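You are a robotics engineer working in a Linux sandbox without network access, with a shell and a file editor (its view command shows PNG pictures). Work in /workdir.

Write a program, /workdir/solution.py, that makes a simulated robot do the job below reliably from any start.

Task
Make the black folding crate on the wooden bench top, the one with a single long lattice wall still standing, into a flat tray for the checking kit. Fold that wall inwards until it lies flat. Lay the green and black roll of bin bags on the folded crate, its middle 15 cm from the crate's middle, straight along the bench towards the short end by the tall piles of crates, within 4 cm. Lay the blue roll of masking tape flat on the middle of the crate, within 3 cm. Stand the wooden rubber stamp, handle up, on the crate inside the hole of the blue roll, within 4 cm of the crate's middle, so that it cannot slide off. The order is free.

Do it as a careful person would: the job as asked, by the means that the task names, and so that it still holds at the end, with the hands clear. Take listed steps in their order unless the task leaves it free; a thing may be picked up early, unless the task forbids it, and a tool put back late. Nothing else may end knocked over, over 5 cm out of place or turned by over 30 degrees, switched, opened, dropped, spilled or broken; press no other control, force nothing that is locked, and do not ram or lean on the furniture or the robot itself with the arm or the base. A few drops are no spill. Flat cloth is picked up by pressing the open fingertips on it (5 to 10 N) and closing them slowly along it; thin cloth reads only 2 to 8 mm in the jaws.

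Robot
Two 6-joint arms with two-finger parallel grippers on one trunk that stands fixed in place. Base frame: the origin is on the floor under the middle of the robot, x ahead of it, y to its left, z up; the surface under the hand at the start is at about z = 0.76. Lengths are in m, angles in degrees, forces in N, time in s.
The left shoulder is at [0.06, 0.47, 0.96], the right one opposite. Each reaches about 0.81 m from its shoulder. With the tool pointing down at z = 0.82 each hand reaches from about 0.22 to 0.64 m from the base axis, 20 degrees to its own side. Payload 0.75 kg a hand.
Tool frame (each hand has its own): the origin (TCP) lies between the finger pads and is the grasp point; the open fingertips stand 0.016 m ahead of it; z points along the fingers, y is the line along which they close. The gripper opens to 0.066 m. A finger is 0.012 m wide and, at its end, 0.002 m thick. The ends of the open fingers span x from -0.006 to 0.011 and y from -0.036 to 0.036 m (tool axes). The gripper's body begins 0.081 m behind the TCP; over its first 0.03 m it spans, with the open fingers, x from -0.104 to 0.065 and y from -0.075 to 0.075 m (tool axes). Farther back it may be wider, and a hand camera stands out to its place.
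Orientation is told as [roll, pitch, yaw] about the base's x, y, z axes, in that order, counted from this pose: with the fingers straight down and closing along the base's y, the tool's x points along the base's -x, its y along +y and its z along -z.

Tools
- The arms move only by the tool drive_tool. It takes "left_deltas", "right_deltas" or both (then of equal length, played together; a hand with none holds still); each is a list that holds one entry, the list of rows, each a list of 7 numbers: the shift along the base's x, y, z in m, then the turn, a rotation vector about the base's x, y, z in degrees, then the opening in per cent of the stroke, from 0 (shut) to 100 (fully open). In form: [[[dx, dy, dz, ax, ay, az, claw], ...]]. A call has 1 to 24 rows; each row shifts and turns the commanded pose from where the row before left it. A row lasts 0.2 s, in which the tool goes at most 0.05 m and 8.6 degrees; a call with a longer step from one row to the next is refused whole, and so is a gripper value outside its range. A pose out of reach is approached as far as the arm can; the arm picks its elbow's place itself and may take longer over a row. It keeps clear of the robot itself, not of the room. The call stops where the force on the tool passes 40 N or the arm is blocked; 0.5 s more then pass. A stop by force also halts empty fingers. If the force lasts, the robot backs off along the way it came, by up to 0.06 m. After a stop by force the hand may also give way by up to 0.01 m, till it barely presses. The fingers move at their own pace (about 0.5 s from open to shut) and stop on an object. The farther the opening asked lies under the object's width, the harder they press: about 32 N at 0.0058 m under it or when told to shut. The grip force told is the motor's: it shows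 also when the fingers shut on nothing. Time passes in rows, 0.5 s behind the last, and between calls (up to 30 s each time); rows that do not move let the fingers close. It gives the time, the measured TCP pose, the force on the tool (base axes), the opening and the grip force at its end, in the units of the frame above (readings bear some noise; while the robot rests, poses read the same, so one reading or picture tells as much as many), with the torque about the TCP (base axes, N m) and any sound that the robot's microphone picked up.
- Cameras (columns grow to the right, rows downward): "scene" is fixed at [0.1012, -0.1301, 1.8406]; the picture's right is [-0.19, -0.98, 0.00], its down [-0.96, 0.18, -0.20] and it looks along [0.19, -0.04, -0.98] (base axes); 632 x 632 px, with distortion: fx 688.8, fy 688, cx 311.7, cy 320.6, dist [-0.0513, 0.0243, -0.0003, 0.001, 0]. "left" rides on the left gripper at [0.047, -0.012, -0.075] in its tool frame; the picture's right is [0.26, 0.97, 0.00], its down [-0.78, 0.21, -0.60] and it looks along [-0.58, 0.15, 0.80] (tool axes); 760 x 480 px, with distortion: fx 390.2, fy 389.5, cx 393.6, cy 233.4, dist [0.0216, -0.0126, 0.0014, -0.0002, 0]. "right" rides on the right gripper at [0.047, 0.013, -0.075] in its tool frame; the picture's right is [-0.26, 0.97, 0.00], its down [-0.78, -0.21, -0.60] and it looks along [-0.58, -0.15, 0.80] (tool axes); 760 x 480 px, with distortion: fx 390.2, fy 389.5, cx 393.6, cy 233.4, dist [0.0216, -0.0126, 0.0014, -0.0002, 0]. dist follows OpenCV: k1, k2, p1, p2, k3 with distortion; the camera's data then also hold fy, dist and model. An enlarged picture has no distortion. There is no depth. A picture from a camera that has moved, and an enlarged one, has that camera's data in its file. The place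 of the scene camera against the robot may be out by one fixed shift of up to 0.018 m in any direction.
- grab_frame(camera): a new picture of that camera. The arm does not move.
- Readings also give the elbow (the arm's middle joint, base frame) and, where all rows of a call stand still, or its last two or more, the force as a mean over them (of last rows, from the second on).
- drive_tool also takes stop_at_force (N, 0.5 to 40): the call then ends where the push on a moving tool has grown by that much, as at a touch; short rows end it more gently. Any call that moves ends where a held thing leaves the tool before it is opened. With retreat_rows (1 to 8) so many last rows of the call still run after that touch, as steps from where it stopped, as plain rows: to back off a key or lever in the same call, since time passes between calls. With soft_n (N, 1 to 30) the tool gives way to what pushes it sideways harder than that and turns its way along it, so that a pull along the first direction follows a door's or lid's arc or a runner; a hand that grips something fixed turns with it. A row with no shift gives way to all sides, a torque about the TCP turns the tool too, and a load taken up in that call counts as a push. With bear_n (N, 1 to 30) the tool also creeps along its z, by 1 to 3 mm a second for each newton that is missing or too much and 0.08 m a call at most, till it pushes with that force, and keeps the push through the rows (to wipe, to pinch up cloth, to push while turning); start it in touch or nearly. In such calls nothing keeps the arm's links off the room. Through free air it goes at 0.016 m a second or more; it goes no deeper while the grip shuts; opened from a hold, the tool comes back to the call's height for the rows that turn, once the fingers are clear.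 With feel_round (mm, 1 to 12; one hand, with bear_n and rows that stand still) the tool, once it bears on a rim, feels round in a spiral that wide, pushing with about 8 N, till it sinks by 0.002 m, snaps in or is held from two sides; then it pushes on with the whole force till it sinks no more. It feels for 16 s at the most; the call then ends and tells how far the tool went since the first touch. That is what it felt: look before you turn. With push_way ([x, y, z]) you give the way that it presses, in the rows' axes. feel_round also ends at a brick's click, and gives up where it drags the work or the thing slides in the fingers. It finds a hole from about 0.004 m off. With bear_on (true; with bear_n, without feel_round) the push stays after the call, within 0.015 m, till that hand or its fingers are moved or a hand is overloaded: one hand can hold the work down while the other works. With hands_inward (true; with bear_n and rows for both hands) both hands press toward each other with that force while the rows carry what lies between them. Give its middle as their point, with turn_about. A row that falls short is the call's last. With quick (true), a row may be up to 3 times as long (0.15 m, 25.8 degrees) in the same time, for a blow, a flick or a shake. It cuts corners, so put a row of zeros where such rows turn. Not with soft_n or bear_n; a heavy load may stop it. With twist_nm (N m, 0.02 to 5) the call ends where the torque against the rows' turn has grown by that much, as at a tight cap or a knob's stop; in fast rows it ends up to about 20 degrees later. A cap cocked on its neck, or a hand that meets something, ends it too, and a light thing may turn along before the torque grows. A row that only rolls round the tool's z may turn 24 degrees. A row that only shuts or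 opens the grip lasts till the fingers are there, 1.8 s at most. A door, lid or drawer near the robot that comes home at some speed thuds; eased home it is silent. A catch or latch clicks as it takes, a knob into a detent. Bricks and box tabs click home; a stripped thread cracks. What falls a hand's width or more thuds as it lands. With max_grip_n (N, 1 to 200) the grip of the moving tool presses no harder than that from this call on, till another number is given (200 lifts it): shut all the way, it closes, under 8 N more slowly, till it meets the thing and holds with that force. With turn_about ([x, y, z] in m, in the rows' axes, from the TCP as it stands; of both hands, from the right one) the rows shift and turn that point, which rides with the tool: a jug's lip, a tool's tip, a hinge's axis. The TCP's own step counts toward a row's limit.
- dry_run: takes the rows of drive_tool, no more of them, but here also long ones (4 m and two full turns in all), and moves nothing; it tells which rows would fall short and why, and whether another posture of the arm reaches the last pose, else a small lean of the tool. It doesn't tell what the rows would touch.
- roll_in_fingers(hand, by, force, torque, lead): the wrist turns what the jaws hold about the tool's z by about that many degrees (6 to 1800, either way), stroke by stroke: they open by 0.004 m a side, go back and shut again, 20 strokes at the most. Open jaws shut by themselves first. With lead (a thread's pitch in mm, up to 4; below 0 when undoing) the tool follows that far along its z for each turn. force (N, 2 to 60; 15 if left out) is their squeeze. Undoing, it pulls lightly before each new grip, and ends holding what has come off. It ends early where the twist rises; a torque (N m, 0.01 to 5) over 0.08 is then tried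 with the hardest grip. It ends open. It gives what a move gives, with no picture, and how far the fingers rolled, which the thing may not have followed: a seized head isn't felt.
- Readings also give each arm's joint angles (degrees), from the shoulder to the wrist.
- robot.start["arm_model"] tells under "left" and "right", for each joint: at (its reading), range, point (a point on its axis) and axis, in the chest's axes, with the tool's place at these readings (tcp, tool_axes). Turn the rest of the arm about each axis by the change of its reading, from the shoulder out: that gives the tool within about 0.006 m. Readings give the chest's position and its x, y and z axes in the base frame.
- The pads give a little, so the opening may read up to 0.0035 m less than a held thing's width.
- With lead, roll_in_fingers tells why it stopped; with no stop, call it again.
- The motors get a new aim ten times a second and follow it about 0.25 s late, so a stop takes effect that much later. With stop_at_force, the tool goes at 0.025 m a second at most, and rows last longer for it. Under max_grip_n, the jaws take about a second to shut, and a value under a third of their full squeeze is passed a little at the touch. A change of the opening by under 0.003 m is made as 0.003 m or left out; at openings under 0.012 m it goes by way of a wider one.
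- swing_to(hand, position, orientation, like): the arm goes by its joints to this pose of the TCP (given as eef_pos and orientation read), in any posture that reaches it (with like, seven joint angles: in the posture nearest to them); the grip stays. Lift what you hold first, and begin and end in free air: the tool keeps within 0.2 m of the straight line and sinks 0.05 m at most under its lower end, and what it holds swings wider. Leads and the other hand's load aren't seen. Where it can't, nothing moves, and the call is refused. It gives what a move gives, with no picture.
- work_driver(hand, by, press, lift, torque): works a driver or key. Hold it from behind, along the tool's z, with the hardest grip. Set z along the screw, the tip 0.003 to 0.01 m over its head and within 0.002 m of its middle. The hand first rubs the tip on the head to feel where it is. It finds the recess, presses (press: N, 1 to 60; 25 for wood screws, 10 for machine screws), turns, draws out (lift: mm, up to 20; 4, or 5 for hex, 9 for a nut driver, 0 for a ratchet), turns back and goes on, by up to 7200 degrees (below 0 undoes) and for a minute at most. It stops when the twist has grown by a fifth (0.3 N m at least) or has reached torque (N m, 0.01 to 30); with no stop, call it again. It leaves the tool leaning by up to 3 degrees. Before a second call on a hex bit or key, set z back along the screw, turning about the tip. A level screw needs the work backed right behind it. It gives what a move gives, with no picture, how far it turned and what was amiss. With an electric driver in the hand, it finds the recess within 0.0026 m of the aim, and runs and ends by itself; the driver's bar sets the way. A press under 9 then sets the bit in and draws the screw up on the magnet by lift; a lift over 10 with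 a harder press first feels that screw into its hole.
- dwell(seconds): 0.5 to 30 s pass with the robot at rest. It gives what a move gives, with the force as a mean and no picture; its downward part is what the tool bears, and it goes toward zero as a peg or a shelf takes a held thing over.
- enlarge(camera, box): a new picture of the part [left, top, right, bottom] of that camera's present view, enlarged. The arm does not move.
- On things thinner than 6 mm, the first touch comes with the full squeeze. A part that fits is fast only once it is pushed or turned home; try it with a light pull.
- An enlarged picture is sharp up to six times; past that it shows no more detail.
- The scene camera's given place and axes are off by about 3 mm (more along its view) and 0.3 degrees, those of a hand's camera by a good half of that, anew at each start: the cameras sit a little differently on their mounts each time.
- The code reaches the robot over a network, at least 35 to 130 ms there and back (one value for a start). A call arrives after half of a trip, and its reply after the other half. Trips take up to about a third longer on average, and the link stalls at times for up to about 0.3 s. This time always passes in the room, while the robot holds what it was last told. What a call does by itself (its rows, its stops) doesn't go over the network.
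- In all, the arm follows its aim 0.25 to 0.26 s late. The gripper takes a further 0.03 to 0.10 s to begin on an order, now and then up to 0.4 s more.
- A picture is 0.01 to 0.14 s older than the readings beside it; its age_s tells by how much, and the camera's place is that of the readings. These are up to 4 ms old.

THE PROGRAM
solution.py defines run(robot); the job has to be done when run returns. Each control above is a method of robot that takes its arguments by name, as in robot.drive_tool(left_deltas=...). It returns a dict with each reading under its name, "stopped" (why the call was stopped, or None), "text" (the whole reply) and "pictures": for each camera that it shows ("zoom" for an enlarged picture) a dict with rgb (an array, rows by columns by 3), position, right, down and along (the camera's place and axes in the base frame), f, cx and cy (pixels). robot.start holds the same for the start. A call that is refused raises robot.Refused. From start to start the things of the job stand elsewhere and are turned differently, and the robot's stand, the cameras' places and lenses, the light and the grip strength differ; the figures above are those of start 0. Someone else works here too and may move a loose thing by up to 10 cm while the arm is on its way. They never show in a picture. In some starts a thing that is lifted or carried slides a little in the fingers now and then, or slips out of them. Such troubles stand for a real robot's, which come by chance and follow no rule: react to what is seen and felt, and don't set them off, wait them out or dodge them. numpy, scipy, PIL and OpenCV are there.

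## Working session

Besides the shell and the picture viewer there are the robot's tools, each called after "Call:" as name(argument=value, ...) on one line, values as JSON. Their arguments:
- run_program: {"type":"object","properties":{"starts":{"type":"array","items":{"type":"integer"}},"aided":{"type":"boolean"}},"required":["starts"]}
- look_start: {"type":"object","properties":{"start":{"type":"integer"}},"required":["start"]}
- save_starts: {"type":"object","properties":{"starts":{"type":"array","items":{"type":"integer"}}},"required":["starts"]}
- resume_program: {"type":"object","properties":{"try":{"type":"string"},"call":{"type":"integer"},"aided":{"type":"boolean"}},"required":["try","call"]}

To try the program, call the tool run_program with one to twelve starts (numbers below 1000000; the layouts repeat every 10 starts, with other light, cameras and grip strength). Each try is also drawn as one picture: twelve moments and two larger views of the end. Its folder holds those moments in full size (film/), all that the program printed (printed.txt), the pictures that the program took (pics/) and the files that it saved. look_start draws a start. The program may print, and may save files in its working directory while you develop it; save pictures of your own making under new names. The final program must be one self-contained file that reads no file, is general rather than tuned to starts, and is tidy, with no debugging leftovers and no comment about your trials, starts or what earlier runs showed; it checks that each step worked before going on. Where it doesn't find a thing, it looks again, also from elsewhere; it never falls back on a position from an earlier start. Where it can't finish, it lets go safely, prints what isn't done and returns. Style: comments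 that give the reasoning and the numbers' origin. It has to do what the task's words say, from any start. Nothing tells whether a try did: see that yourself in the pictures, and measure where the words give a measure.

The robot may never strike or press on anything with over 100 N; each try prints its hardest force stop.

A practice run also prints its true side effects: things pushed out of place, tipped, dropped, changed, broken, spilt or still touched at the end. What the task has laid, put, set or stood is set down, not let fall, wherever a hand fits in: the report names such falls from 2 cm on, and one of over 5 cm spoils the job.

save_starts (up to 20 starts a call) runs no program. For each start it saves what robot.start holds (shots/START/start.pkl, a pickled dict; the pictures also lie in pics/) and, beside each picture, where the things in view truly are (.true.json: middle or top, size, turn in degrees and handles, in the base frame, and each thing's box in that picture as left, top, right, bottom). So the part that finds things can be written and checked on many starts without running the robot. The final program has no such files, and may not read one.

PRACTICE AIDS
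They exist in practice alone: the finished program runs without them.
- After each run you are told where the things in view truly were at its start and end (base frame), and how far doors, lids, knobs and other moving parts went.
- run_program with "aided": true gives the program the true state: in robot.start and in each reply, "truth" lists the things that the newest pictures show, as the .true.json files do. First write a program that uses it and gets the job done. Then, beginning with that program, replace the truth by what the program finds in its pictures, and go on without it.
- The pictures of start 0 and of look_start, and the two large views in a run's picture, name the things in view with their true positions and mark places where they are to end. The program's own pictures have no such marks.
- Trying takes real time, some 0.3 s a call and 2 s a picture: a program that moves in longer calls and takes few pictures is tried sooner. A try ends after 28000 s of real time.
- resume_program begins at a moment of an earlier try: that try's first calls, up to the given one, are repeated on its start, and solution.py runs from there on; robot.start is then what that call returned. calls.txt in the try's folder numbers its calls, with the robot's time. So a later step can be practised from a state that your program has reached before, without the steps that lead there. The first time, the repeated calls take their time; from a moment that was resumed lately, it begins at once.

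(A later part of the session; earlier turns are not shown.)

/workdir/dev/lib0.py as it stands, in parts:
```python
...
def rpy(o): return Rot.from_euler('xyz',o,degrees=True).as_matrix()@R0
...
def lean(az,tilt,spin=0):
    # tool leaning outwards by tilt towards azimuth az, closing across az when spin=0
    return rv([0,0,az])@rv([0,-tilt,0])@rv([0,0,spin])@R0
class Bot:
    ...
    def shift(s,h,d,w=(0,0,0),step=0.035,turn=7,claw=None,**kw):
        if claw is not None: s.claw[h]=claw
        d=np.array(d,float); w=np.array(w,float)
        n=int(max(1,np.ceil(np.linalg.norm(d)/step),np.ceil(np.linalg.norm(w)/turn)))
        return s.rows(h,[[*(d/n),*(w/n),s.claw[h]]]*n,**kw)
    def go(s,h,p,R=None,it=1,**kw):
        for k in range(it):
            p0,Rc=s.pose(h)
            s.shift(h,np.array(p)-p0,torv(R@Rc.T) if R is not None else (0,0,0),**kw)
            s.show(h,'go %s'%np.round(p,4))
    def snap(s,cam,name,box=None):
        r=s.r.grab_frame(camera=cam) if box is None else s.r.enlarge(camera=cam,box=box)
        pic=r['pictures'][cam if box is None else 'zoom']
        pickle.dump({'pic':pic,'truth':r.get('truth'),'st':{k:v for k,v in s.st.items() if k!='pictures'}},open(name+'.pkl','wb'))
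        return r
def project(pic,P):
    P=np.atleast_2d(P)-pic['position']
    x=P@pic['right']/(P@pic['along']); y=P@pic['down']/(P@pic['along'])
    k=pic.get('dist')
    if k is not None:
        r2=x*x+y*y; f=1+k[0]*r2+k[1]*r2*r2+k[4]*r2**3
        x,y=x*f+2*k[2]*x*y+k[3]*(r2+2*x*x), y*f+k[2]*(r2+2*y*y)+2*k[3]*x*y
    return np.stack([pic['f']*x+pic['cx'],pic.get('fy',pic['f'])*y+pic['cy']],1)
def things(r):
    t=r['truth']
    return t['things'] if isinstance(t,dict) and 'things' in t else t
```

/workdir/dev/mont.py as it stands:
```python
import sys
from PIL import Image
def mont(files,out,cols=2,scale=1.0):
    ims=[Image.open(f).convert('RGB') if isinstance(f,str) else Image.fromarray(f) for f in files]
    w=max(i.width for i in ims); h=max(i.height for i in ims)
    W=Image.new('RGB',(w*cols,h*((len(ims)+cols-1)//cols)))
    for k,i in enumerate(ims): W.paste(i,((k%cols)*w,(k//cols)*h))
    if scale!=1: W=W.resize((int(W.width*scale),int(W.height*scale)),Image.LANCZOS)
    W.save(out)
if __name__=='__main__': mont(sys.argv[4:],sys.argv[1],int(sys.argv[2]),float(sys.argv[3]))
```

View /workdir/pics/a.png

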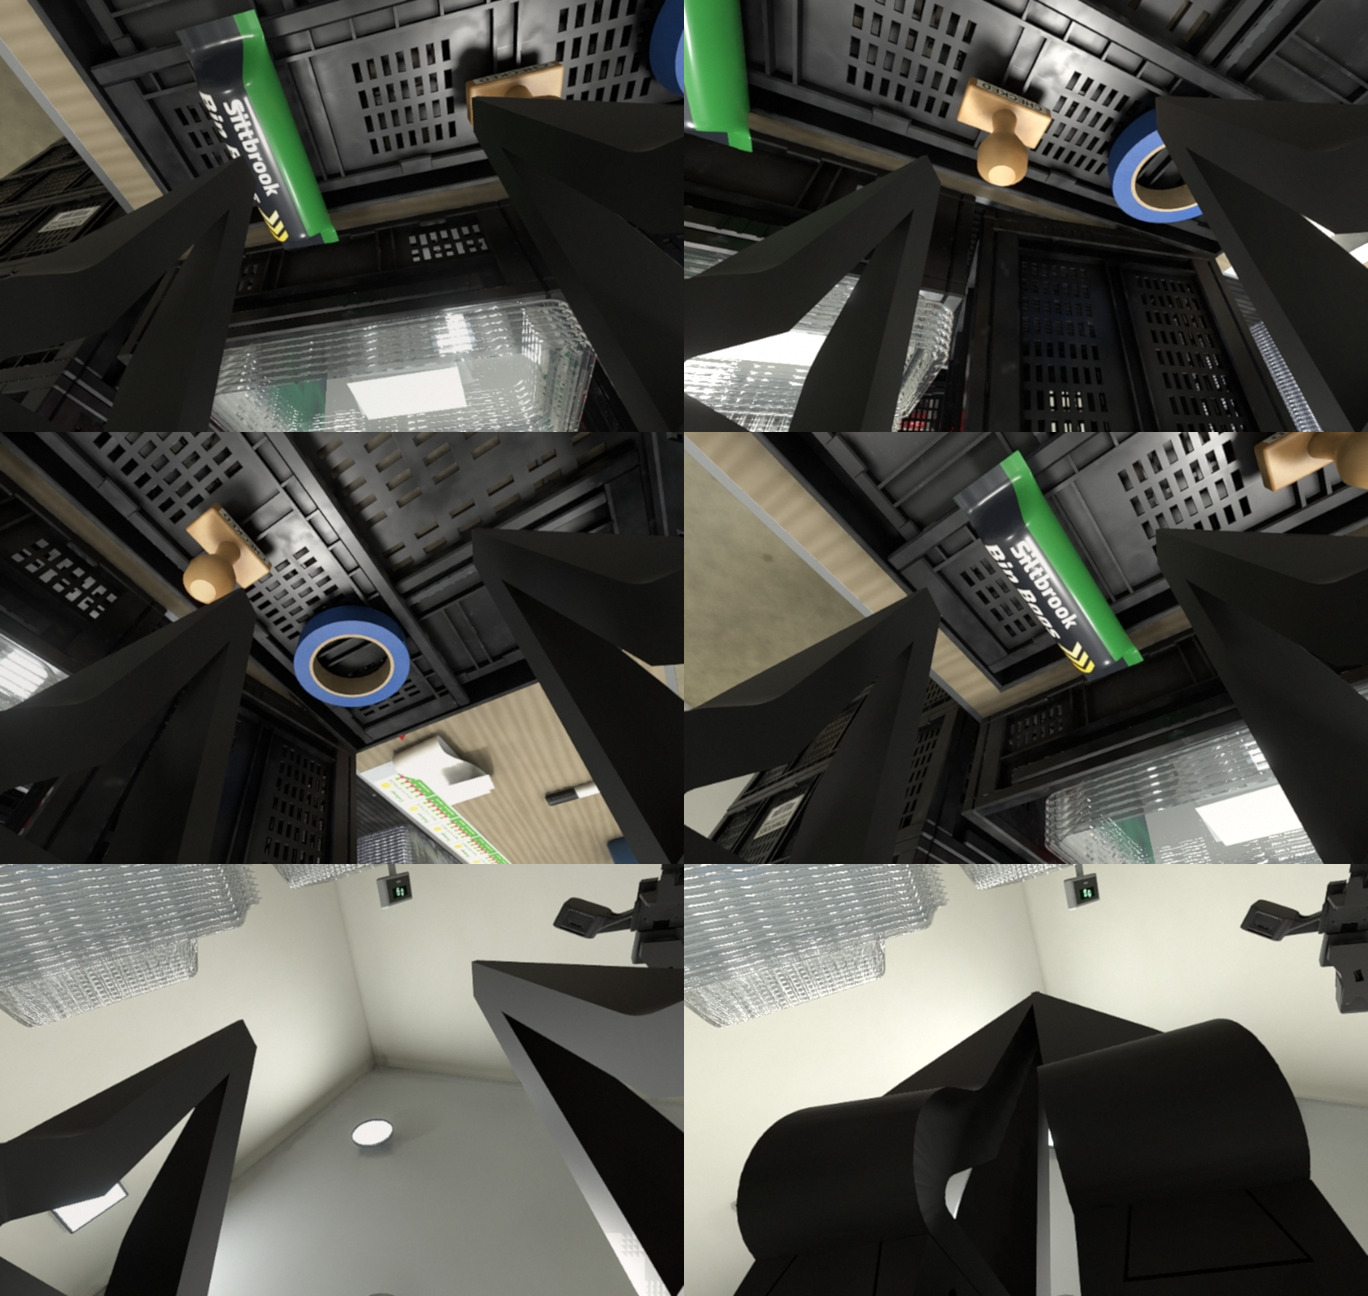

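View /workdir/pics/b.png

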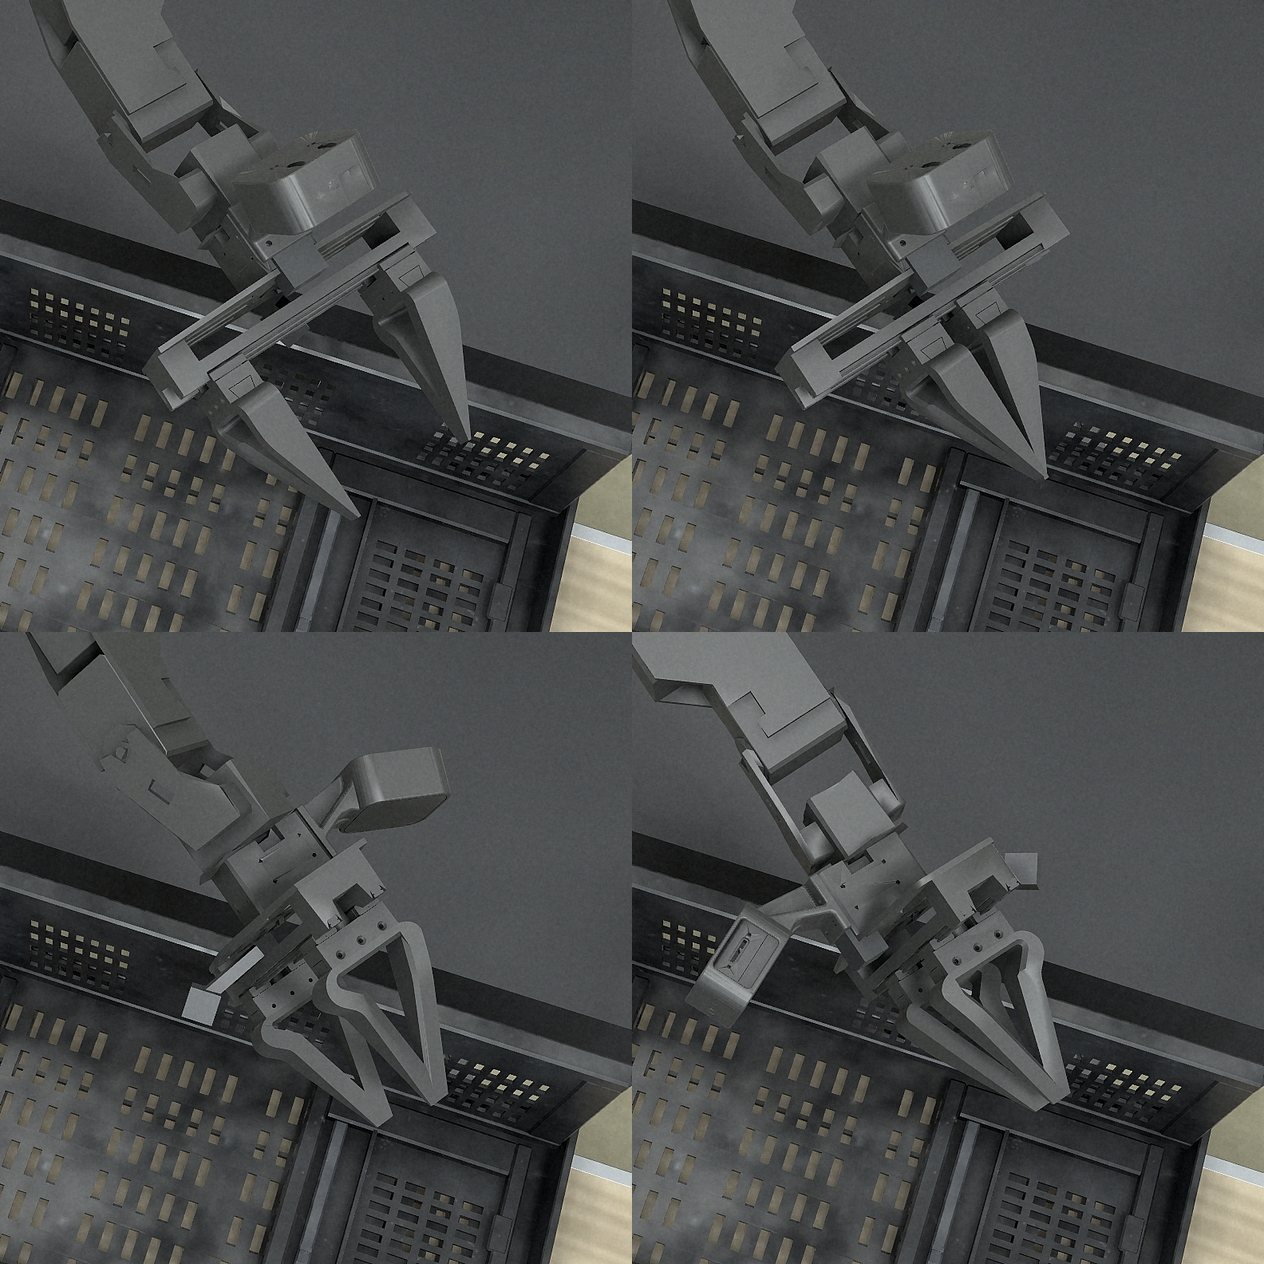

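```bash
cd /workdir; cat > dev/e6.py <<'E'
Bot.show=lambda *a: None
def run(robot):
    b=Bot(robot); h='right'
    T={t['name']:t for t in things(robot.start)}
    sc=robot.start['pictures']['scene']
    b.go('left',[0.33,0.42,1.08],rpy([0,0,0]))
    P=np.array([0.40,-0.05,1.16])
    for name,dz,R,w0 in (('roll of bin bags',0.002,lean(0,0),0.12),('rubber stamp',0.019,lean(0,0),0.075)):
        T={t['name']:t for t in things(b.r.grab_frame(camera='scene'))} if name not in T else T
        g=np.array(T[name]['centre'])+[0,0,dz]
        b.go(h,g+[-0.05,0,0.15],R,claw=100); b.go(h,g+[0,0,0.06],R,it=2); b.go(h,g,R,it=2,step=0.015); b.shift(h,[0,0,0],claw=0)
        b.go(h,g+[-0.1,0,0.2],R,step=0.02); b.go(h,P-[0.1,0.1,0.05],lean(50,50),step=0.03)
        for i,(tl,sp) in enumerate([(90,0),(100,90),(130,90),(130,-90),(100,-90)]):
            Rr=lean(50,tl,sp)
            b.go(h,P,Rr,it=2); b.snap(h,name[-4:]+'h%d'%i)
            u,v=project(sc,P)[0]; w=w0*sc['f']/(sc['position'][2]-P[2])
            b.snap('scene',name[-4:]+'%d'%i,[int(max(0,u-w)),int(max(0,v-w)),int(min(632,u+w)),int(min(632,v+w))])
        b.go(h,P,lean(50,90,0)); b.go(h,P-[0.1,0.1,0.05],lean(50,50)); b.go(h,g+[-0.1,0,0.2],R); b.go(h,g+[0,0,0.04],R,it=2); b.go(h,g,R,it=2,step=0.01); b.shift(h,[0,0,0],claw=100); b.go(h,g+[-0.02,0,0.12],R)
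E
cat dev/lib0.py dev/e6.py > solution.py
python3 - <<'E'
import json,pickle,numpy as np
np.set_printoptions(precision=3,suppress=True,linewidth=150)
for s in range(20):
    st=pickle.load(open(f'shots/{s}/start.pkl','rb')); p=st['pictures']['scene']
    import glob
    f=glob.glob(f'shots/{s}/pics/*scene*.true.json')[0]; T=json.load(open(f)); T=T['things'] if isinstance(T,dict) else T
    c=np.array([t for t in T if t['name']=='folding crate'][0]['centre'])
    print(s,c,'cam',np.array(p['position'])-[c[0],c[1],0],round(p['f']),p['rgb'].shape[:2],np.array(st['left_eef_pos']),np.array(st['right_eef_pos']))
    if s in(0,):
        for t in T: print('    ',t['name'],np.array(t.get('centre',t.get('top',[0,0,0])))-[c[0],c[1],0],t.get('size'),t.get('yaw'))
m=st['arm_model']['right']
for k,v in m.items(): print(k,v)
E
```

```text
0 [ 0.432 -0.145  0.782] cam [-0.331  0.015  1.841] 689 (632, 632) [0.353 0.037 1.028] [ 0.39  -0.419  1.114]
     side flap [-0.185  0.     0.858] None None
     roll of bin bags [ 0.12  -0.181  0.829] [0.19, 0.05, 0.053] 0.0
     folding crate [0.    0.    0.782] [0.6, 0.4, 0.044] -90.0
     masking tape [0.105 0.15  0.814] [0.112, 0.112, 0.025] -90.0
     rubber stamp [0.12  0.    0.841] [0.062, 0.032, 0.078] -90.0
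     end flap [0.    0.203 0.777] None None
     release bar [0.    0.142 0.779] None None
     end flap [ 0.    -0.203  0.777] None None
     side flap [0.105 0.    0.794] None None
     release bar [ 0.    -0.142  0.779] None None
     red tape scrap [0.13  0.367 0.765] None None
     clamshell lid [0.348 0.256 1.026] None None
     clamshell lid [0.348 0.256 1.031] None None
     clamshell lid [0.348 0.256 1.02 ] None None
     clamshell lid [0.348 0.256 1.037] None None
     clamshell lid [0.348 0.256 1.043] None None
1 [ 0.424 -0.164  0.782] cam [0.174 0.191 1.804] 630 (632, 632) [ 0.29  -0.017  1.026] [ 0.323 -0.385  1.085]
2 [ 0.393 -0.181  0.782] cam [ 0.128 -0.117  1.833] 537 (632, 632) [ 0.29  -0.005  1.026] [ 0.358 -0.412  1.123]
3 [ 0.44  -0.152  0.782] cam [ 0.15  -0.097  1.828] 536 (632, 632) [0.352 0.04  1.028] [ 0.337 -0.387  1.123]
4 [ 0.44  -0.139  0.782] cam [0.227 0.031 1.807] 676 (632, 632) [0.351 0.046 1.027] [ 0.351 -0.358  1.138]
5 [ 0.385 -0.1    0.782] cam [ 0.131 -0.047  1.839] 642 (632, 632) [0.354 0.019 1.027] [ 0.369 -0.288  1.071]
6 [ 0.397 -0.167  0.782] cam [-0.395  0.243  2.312] 708 (632, 632) [0.396 0.47  1.071] [ 0.388 -0.386  1.076]
7 [ 0.426 -0.127  0.782] cam [0.223 0.087 1.804] 705 (632, 632) [0.354 0.018 1.027] [ 0.379 -0.404  1.092]
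8 [ 0.429 -0.148  0.782] cam [-0.336 -0.075  1.836] 748 (632, 632) [0.29  0.003 1.026] [ 0.374 -0.393  1.118]
9 [ 0.439 -0.153  0.782] cam [ 0.133 -0.044  1.837] 597 (632, 632) [0.29  0.001 1.027] [ 0.309 -0.33   1.161]
10 [ 0.432 -0.145  0.782] cam [ 0.147 -0.013  1.835] 660 (632, 632) [ 0.29  -0.003  1.052] [ 0.307 -0.285  1.135]
11 [ 0.424 -0.164  0.782] cam [-0.034  0.038  1.866] 586 (632, 632) [0.29  0.006 1.027] [ 0.309 -0.332  1.135]
12 [ 0.394 -0.181  0.782] cam [-0.487  0.141  1.922] 495 (632, 632) [0.396 0.47  1.036] [ 0.386 -0.448  1.128]
13 [ 0.44  -0.152  0.782] cam [ 0.242 -0.011  1.801] 662 (632, 632) [0.353 0.029 1.027] [ 0.373 -0.331  1.125]
14 [ 0.44  -0.139  0.782] cam [0.105 0.116 1.838] 637 (632, 632) [0.354 0.023 1.027] [ 0.342 -0.332  1.052]
15 [ 0.385 -0.1    0.782] cam [0.252 0.163 2.158] 800 (632, 632) [0.351 0.051 1.027] [ 0.351 -0.288  1.103]
16 [ 0.396 -0.168  0.782] cam [ 0.123 -0.097  1.84 ] 532 (632, 632) [0.29  0.014 1.067] [ 0.395 -0.456  1.086]
17 [ 0.426 -0.127  0.782] cam [ 0.117 -0.133  1.833] 535 (632, 632) [0.287 0.044 1.087] [ 0.439 -0.381  1.06 ]
18 [ 0.429 -0.148  0.782] cam [0.361 0.098 2.126] 800 (632, 632) [0.29  0.006 1.026] [ 0.316 -0.331  1.08 ]
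19 [ 0.439 -0.153  0.782] cam [-0.088  0.096  1.865] 601 (632, 632) [0.289 0.029 1.074] [ 0.304 -0.323  1.132]
at [31.02, -12.48, 0.0, 89.85, 0.03, 103.15, 30.78]
range [[-175.0, 175.0], [-104.0, 70.0], [0.0, 0.0], [2.0, 178.0], [-175.0, 175.0], [-105.0, 126.0], [-175.0, 175.0]]
point [[0.06, -0.47, -0.048], [0.06, -0.47, 0.0], [0.06, -0.47, 0.0], [0.0543, -0.4735, 0.3058], [0.2215, -0.3729, 0.3495], [0.3051, -0.3226, 0.3714], [0.3043, -0.323, 0.2666]]
axis [[0.0, 0.0, 1.0], [-0.5154, 0.8569, 0.0], [0.0, 0.0, 0.0], [-0.5154, 0.8569, 0.0], [0.8362, 0.5029, 0.2186], [-0.5155, 0.8569, 0.0005], [-0.008, -0.0042, -1.0]]
slides [False, False, False, False, False, False, False]
tcp [0.3036, -0.3234, 0.1716]
tool_axes [[-1.0, -0.0036, 0.0073], [-0.0036, 1.0, -0.0042], [-0.0072, -0.0042, -1.0]]
```

Call:
run_program(starts=[4], aided=true)

```text
start 4: the program ran to its end; ended at 74 s after 80 calls; force stops 0; side effects: bin bag roll tipped; bin bag roll is still touched; picture: runs/008_start4/film.png
truly, at the start (base frame, m): side flap middle [0.255, -0.139, 0.858], turned to 90.0 degrees (shut 0.0, open 90.0); roll of bin bags middle [0.56, -0.32, 0.829], turned 0.0 degrees; folding crate middle [0.44, -0.139, 0.782], turned -90.0 degrees; masking tape middle [0.545, 0.011, 0.815], turned -90.0 degrees; rubber stamp middle [0.56, -0.139, 0.841], turned -90.0 degrees; end flap middle [0.44, 0.064, 0.777], turned to -0.0 degrees (shut 0.0, open 90.0); release bar middle [0.44, 0.003, 0.78], slid to -0.0 (shut 0.0, open 0.007); red tape scrap middle [0.561, 0.171, 0.766], its own corners [[0.587, 0.199, 0.781], [0.526, 0.154, 0.76], [0.535, 0.141, 0.76], [0.594, 0.194, 0.767]], 90% lying open; side flap middle [0.545, -0.139, 0.794], turned to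 -0.0 degrees (shut 0.0, open 90.0); end flap middle [0.44, -0.343, 0.777], turned to -0.0 degrees (shut 0.0, open 90.0); release bar middle [0.44, -0.281, 0.78], slid to -0.0 (shut 0.0, open 0.007); spent backing paper middle [0.575, 0.329, 0.772], its own corners [[0.541, 0.437, 0.76], [0.511, 0.31, 0.801], [0.588, 0.298, 0.805], [0.619, 0.44, 0.761]], 52% lying open
truly, at the end (base frame, m): side flap middle [0.255, -0.139, 0.858], turned to 90.0 degrees (shut 0.0, open 90.0); roll of bin bags middle [0.366, -0.081, 1.1], turned -39.0 degrees; folding crate middle [0.44, -0.139, 0.782], turned -90.0 degrees; masking tape middle [0.545, 0.011, 0.815], turned -90.0 degrees; rubber stamp middle [0.56, -0.139, 0.841], turned -90.0 degrees; marker pen middle [0.4, 0.5, 0.769], turned 0.0 degrees; release bar middle [0.44, 0.003, 0.78], slid to -0.0 (shut 0.0, open 0.007); end flap middle [0.44, 0.064, 0.777], turned to -0.0 degrees (shut 0.0, open 90.0); side flap middle [0.545, -0.139, 0.794], turned to -0.0 degrees (shut 0.0, open 90.0); release bar middle [0.44, -0.281, 0.78], slid to -0.0 (shut 0.0, open 0.007); spent backing paper middle [0.575, 0.329, 0.772], its own corners [[0.541, 0.437, 0.76], [0.511, 0.31, 0.801], [0.588, 0.298, 0.805], [0.619, 0.44, 0.761]], 52% lying open; red tape scrap middle [0.561, 0.171, 0.766], its own corners [[0.587, 0.199, 0.781], [0.526, 0.154, 0.76], [0.535, 0.141, 0.76], [0.594, 0.194, 0.767]], 90% lying open; end flap middle [0.44, -0.343, 0.777], turned to -0.0 degrees (shut 0.0, open 90.0)
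truly, parts that move: side flap turns from 0 (shut) to 90 (open) degrees: 90 at the start, 90 to 90 on the way, 90 at the end; end flap turns from 0 (shut) to 90 (open) degrees: -0 at the start, -0 to -0 on the way, -0 at the end; release bar slides from 0 (shut) to 7 (open) mm: -0 at the start, -0 to -0 on the way, -0 at the end; side flap turns from 0 (shut) to 90 (open) degrees: -0 at the start, -0 to -0 on the way, -0 at the end; end flap turns from 0 (shut) to 90 (open) degrees: -0 at the start, -0 to -0 on the way, -0 at the end; side flap turns from 0 (shut) to 90 (open) degrees: 90 at the start, 90 to 90 on the way, 90 at the end; end flap turns from 0 (shut) to 90 (open) degrees: -0 at the start, -0 to -0 on the way, -0 at the end; labelled clamshell lid turns from 0 (shut) to 180 (open) degrees: 180.6 at the start, 180.6 to 180.6 on the way, 180.6 at the end
```

```bash
cd /workdir; cat runs/008_start4/printed.txt | head; cut -c1-220 runs/008_start4/calls.txt | sed -n '1,200p' | awk 'NR<14 || NR>44' | cut -c1-170 | head -40; cat > dev/t.py <<'E'
import sys; sys.path.insert(0,'dev')
from lib0 import *
from mont import mont
L=lambda n: pickle.load(open(f'runs/008_start4/{n}.pkl','rb'))
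mont([L(n+'%d'%i)['pic']['rgb'] for n in('bags','tamp') for i in range(5)],'pics/a.png',5,0.55)
E
python3 dev/t.py
```

```text
1 2.8 s drive_tool
2 4.8 s drive_tool
3 6.2 s drive_tool
4 7.0 s drive_tool
5 8.3 s drive_tool
6 9.1 s drive_tool
7 10.6 s drive_tool
8 13.6 s drive_tool
9 16.4 s drive_tool
10 18.2 s drive_tool
11 19.1 s drive_tool
12 19.1 s grab_frame
13 19.2 s enlarge
45 48.6 s drive_tool
46 49.3 s drive_tool
47 50.8 s drive_tool
48 51.7 s drive_tool
49 52.5 s drive_tool
50 54.9 s drive_tool
51 56.0 s drive_tool
52 56.1 s grab_frame
53 56.2 s enlarge
54 57.0 s drive_tool
55 57.8 s drive_tool
56 57.8 s grab_frame
57 57.9 s enlarge
58 58.7 s drive_tool
59 59.5 s drive_tool
60 59.6 s grab_frame
61 59.7 s enlarge
62 60.5 s drive_tool
63 61.2 s drive_tool
64 61.3 s grab_frame
65 61.4 s enlarge
66 64.2 s drive_tool
67 65.0 s drive_tool
68 65.1 s grab_frame
69 65.2 s enlarge
70 66.0 s drive_tool
71 66.7 s drive_tool
```

View /workdir/pics/a.png

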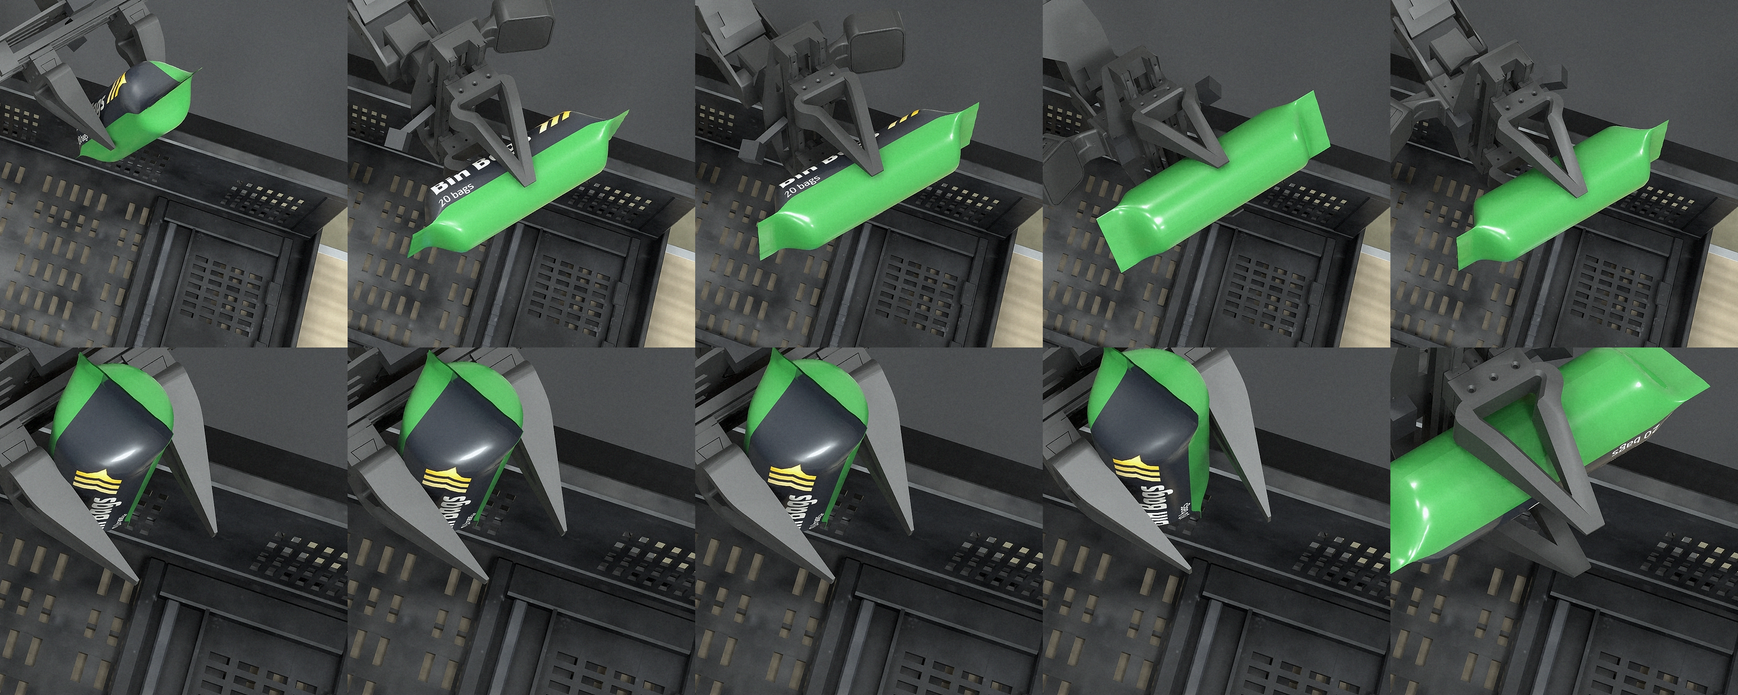

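```bash
cd /workdir
cat > dev/t.py <<'E'
import sys; sys.path.insert(0,'dev')
from lib0 import *
import json,glob
np.set_printoptions(precision=2,suppress=True,linewidth=170)
def smp(pic,P):
    uv=project(pic,P); h,w=pic['rgb'].shape[:2]; ok=(uv[:,0]>0)&(uv[:,0]<w-1)&(uv[:,1]>0)&(uv[:,1]<h-1)
    uv=uv[ok].round().astype(int); return pic['rgb'][uv[:,1],uv[:,0]].astype(float)
for s in range(20):
    st=pickle.load(open(f'shots/{s}/start.pkl','rb')); p=st['pictures']['scene']
    T=json.load(open(glob.glob(f'shots/{s}/pics/*scene*.true.json')[0])); T=T['things'] if isinstance(T,dict) else T
    c=np.array([t for t in T if t['name']=='folding crate'][0]['centre']);c[2]=0
    g=np.mgrid[-0.17:0.17:0.01,-0.28:0.28:0.01].reshape(2,-1).T
    cr=smp(p,c+np.c_[g,np.full(len(g),0.79)]); m=np.median(cr,0)
    def top(P,f):
        v=smp(p,P); k=np.argsort(-f(v))[:max(1,len(v)//12)]; return np.median(v[k],0)
    g=np.mgrid[-0.04:0.04:0.002,-0.04:0.04:0.002].reshape(2,-1).T
    G=lambda x,y,z,k=1:c+[x,y,z]+np.c_[g*k,0*g[:,0]]
    print(s,'crate',m,'stamp',top(G(.12,0,.83),lambda v:v[:,0]-v[:,2]),'tape',top(G(.105,.15,.825,1.5),lambda v:v[:,2]-v[:,0]),'bag',top(G(.12,-.17,.84),lambda v:v[:,1]-v[:,0]),'wood',np.median(smp(p,G(0,.37,.76)),0))
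E
python3 dev/t.py
```

```text
0 crate [90. 93. 93.] stamp [195. 158. 106.] tape [117. 153. 226.] bag [ 65. 162.  78.] wood [ 98. 101. 100.]
1 crate [53. 56. 57.] stamp [184. 155. 112.] tape [ 82. 119. 193.] bag [ 61. 139.  73.] wood [140. 135. 118.]
2 crate [60. 60. 59.] stamp [207. 168. 119.] tape [104. 137. 205.] bag [ 68. 147.  73.] wood [169. 156. 134.]
3 crate [54. 54. 54.] stamp [215. 174. 124.] tape [ 88. 118. 186.] bag [ 69. 150.  74.] wood [157. 144. 120.]
4 crate [50.  51.5 51. ] stamp [195. 162. 113.] tape [ 82. 117. 185.] bag [ 63. 143.  72.] wood [154. 146. 124.]
5 crate [79. 77. 77.] stamp [242. 196. 138.] tape [125. 162. 243.] bag [ 89. 184.  96.] wood [218. 199. 171.]
6 crate [73. 77. 81.] stamp [186. 158. 125.] tape [ 91. 124. 201.] bag [ 58. 139.  73.] wood [154. 150. 138.]
7 crate [59. 60. 61.] stamp [219. 178. 124.] tape [ 94. 132. 210.] bag [ 73. 155.  80.] wood [175. 163. 140.]
8 crate [86. 89. 95.] stamp [176. 143. 100.] tape [107. 146. 229.] bag [ 60. 152.  78.] wood [ 94.  98. 104.]
9 crate [42. 43. 45.] stamp [144. 117.  83.] tape [ 70.  98. 156.] bag [ 50. 113.  58.] wood [120. 113. 100.]
10 crate [69. 70. 73.] stamp [232. 191. 144.] tape [113. 153. 239.] bag [ 86. 184. 100.] wood [195. 184. 164.]
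11 crate [66. 64. 61.] stamp [217. 178. 133.] tape [ 98. 124. 181.] bag [ 66. 143.  68.] wood [147. 134. 110.]
12 crate [60. 62. 62.] stamp [174. 142. 105.] tape [ 78. 104. 166.] bag [ 46. 115.  55.] wood [137. 129. 114.]
13 crate [61. 63. 61.] stamp [229. 187. 126.] tape [ 99. 140. 214.] bag [ 79. 172.  84.] wood [182. 172. 140.]
14 crate [64. 63. 59.] stamp [201. 157. 105.] tape [105. 133. 190.] bag [ 76. 154.  75.] wood [177. 159. 128.]
15 crate [46. 47. 49.] stamp [189. 155. 109.] tape [ 76. 108. 178.] bag [ 61. 136.  70.] wood [153. 145. 126.]
16 crate [48. 49. 51.] stamp [193. 160. 117.] tape [ 82. 113. 181.] bag [ 58. 130.  67.] wood [144. 137. 118.]
17 crate [53. 56. 57.] stamp [193. 161. 114.] tape [ 87. 124. 195.] bag [ 59. 137.  70.] wood [150. 147. 129.]
18 crate [53. 50. 47.] stamp [213. 166. 110.] tape [ 83. 114. 173.] bag [ 70. 145.  67.] wood [158. 140. 109.]
19 crate [66. 73. 76.] stamp [182. 160. 120.] tape [ 97. 135. 210.] bag [ 65. 156.  83.] wood [154. 157. 141.]
```

View /workdir/runs/008_start4/film.png

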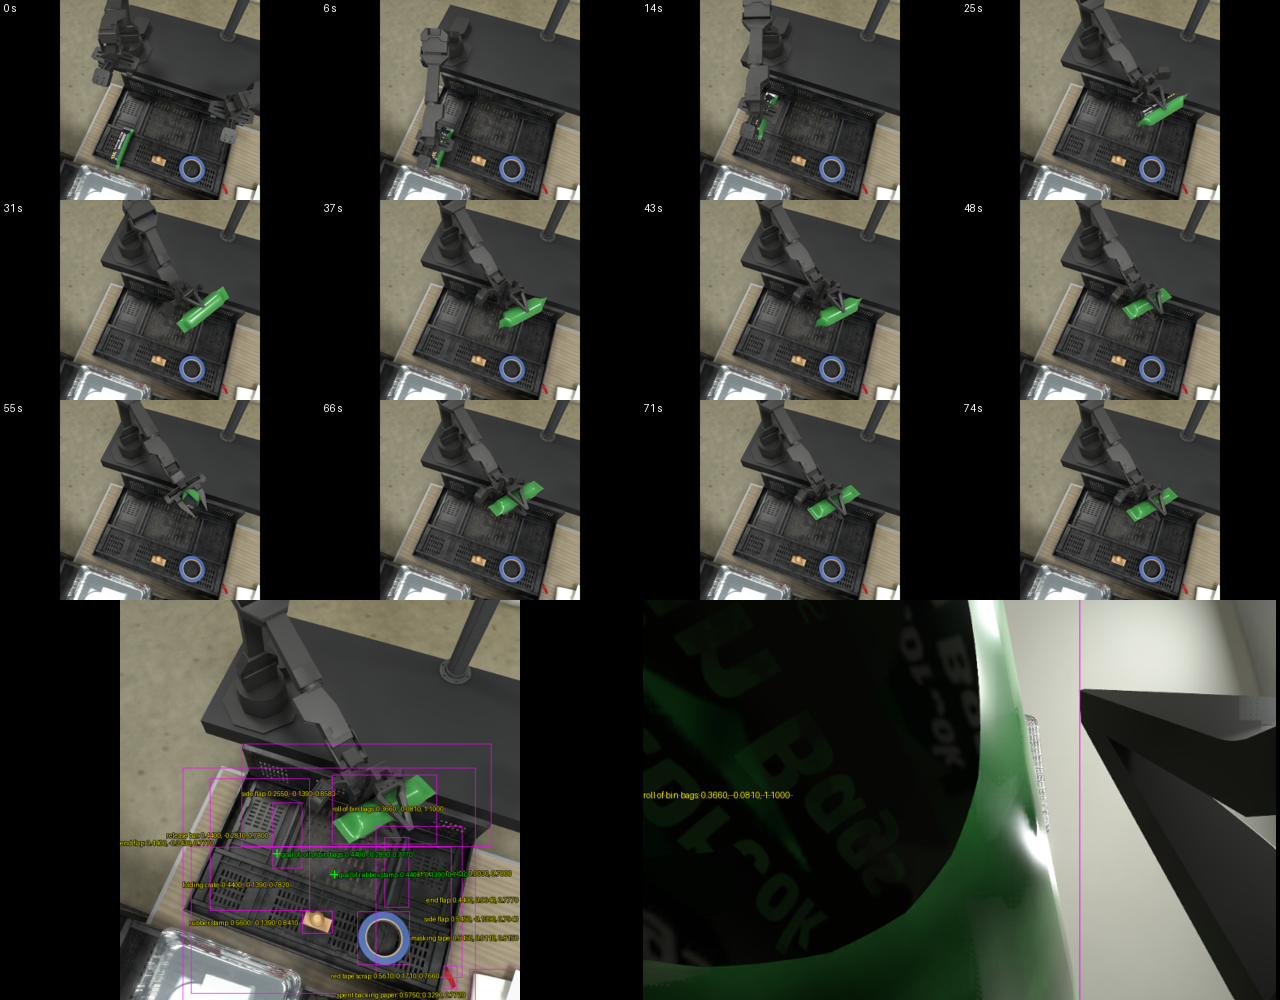

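```bash
cd /workdir; python3 dev/mont.py pics/a.png 3 0.9 shots/{6,12,18,15,8,4}/pics/*scene.png; python3 - <<'E'
import json,glob,numpy as np
seen={}
for s in range(20):
    for f in glob.glob(f'/workdir/shots/{s}/pics/*.true.json'):
        T=json.load(open(f)); T=T['things'] if isinstance(T,dict) else T
        if 'scene' in f: pass
    T0=json.load(open(glob.glob(f'/workdir/shots/{s}/pics/*scene*.true.json')[0])); T0=T0['things'] if isinstance(T0,dict) else T0
    c=np.array([t for t in T0 if t['name']=='folding crate'][0]['centre']);c[2]=0
    for f in glob.glob(f'/workdir/shots/{s}/pics/*.true.json'):
        T=json.load(open(f)); T=T['things'] if isinstance(T,dict) else T
        for t in T:
            p=t.get('centre',t.get('top'))
            seen.setdefault((t['name'],str(t.get('size'))),set()).add(tuple(np.round((np.array(p)-c)/0.02)*0.02))
for k,v in seen.items(): print(k,len(v),[tuple(round(float(x),2) for x in p) for p in sorted(v)[:4]])
E
```

```text
('side flap', 'None') 2 [(-0.18, 0.0, 0.86), (0.1, 0.0, 0.8)]
('roll of bin bags', '[0.19, 0.05, 0.053]') 1 [(0.12, -0.18, 0.82)]
('folding crate', '[0.6, 0.4, 0.044]') 1 [(0.0, 0.0, 0.78)]
('masking tape', '[0.112, 0.112, 0.025]') 1 [(0.1, 0.16, 0.82)]
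('rubber stamp', '[0.062, 0.032, 0.078]') 1 [(0.12, 0.0, 0.84)]
('end flap', 'None') 2 [(0.0, -0.2, 0.78), (0.0, 0.2, 0.78)]
('release bar', 'None') 2 [(0.0, -0.14, 0.78), (0.0, 0.14, 0.78)]
('red tape scrap', 'None') 5 [(0.12, 0.32, 0.76), (0.12, 0.36, 0.76), (0.12, 0.4, 0.76), (0.14, 0.34, 0.76)]
('clamshell lid', 'None') 8 [(0.34, 0.2, 1.02), (0.34, 0.2, 1.04), (0.34, 0.22, 1.02), (0.34, 0.22, 1.04)]
('labelled clamshell lid', 'None') 5 [(0.32, -0.08, 0.92), (0.32, -0.06, 0.9), (0.32, -0.06, 0.92), (0.34, -0.1, 0.9)]
('vegetable label', '[0.093, 0.07, 0.0]') 10 [(0.2, 0.66, 0.76), (0.2, 0.76, 0.76), (0.2, 0.82, 0.76), (0.22, 0.52, 0.76)]
('spent backing paper', 'None') 3 [(0.12, 0.54, 0.78), (0.14, 0.46, 0.78), (0.14, 0.52, 0.78)]
('marker pen', '[0.135, 0.02, 0.018]') 2 [(-0.04, 0.68, 0.76), (-0.04, 0.72, 0.76)]
('backing paper', 'None') 6 [(0.2, 0.66, 0.76), (0.2, 0.76, 0.76), (0.22, 0.54, 0.76), (0.22, 0.58, 0.76)]
```

View /workdir/pics/a.png

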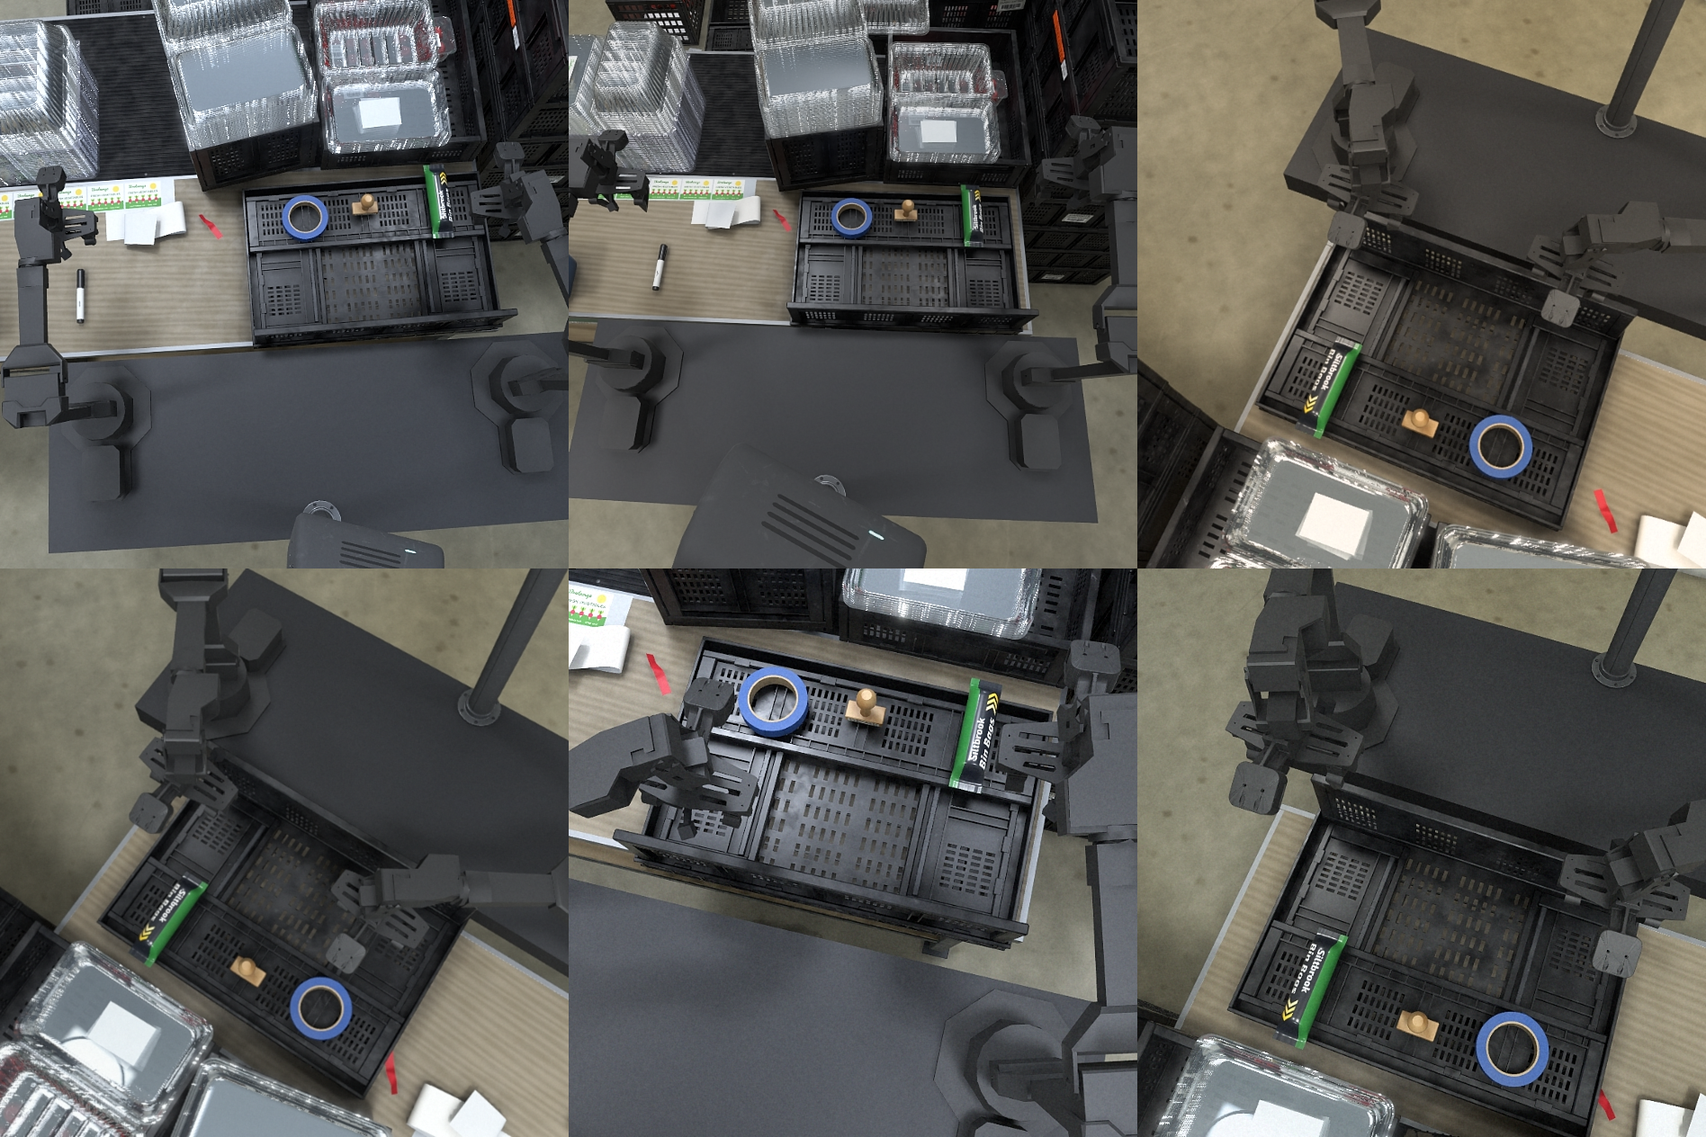

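```bash
cd /workdir; cat > dev/t.py <<'E'
import sys; sys.path.insert(0,'dev')
from lib0 import *
from mont import mont
L=lambda n: pickle.load(open(f'runs/{n}.pkl','rb'))
mont([L(f'006_start{s}/{n}')['pic']['rgb'] for s,n in [(4,'tamp_far'),(4,'tamp_hover'),(4,'tamp_at'),(4,'tamp_lift'),(5,'tape_hover'),(5,'tape_over'),(6,'bags_hover'),(6,'bags_at'),(6,'bags_lift')]],'pics/a.png',3,0.8)
p=pickle.load(open('shots/12/start.pkl','rb'))['pictures']['scene']
for u,v in((518,311),(596,317),(530,230)):
    d=np.array(p['right'])*(u-p['cx'])/p['f']+np.array(p['down'])*(v-p['cy'])/p['f']+p['along']; o=np.array(p['position']); print(o-d*o[2]/d[2]-[0.394,-0.181,0])
E
python3 dev/t.py
```

```text
[ 0.2423332  -0.68159963  0.        ]
[ 0.2291357  -0.99947915  0.        ]
[ 0.62273789 -0.76903555  0.        ]
```

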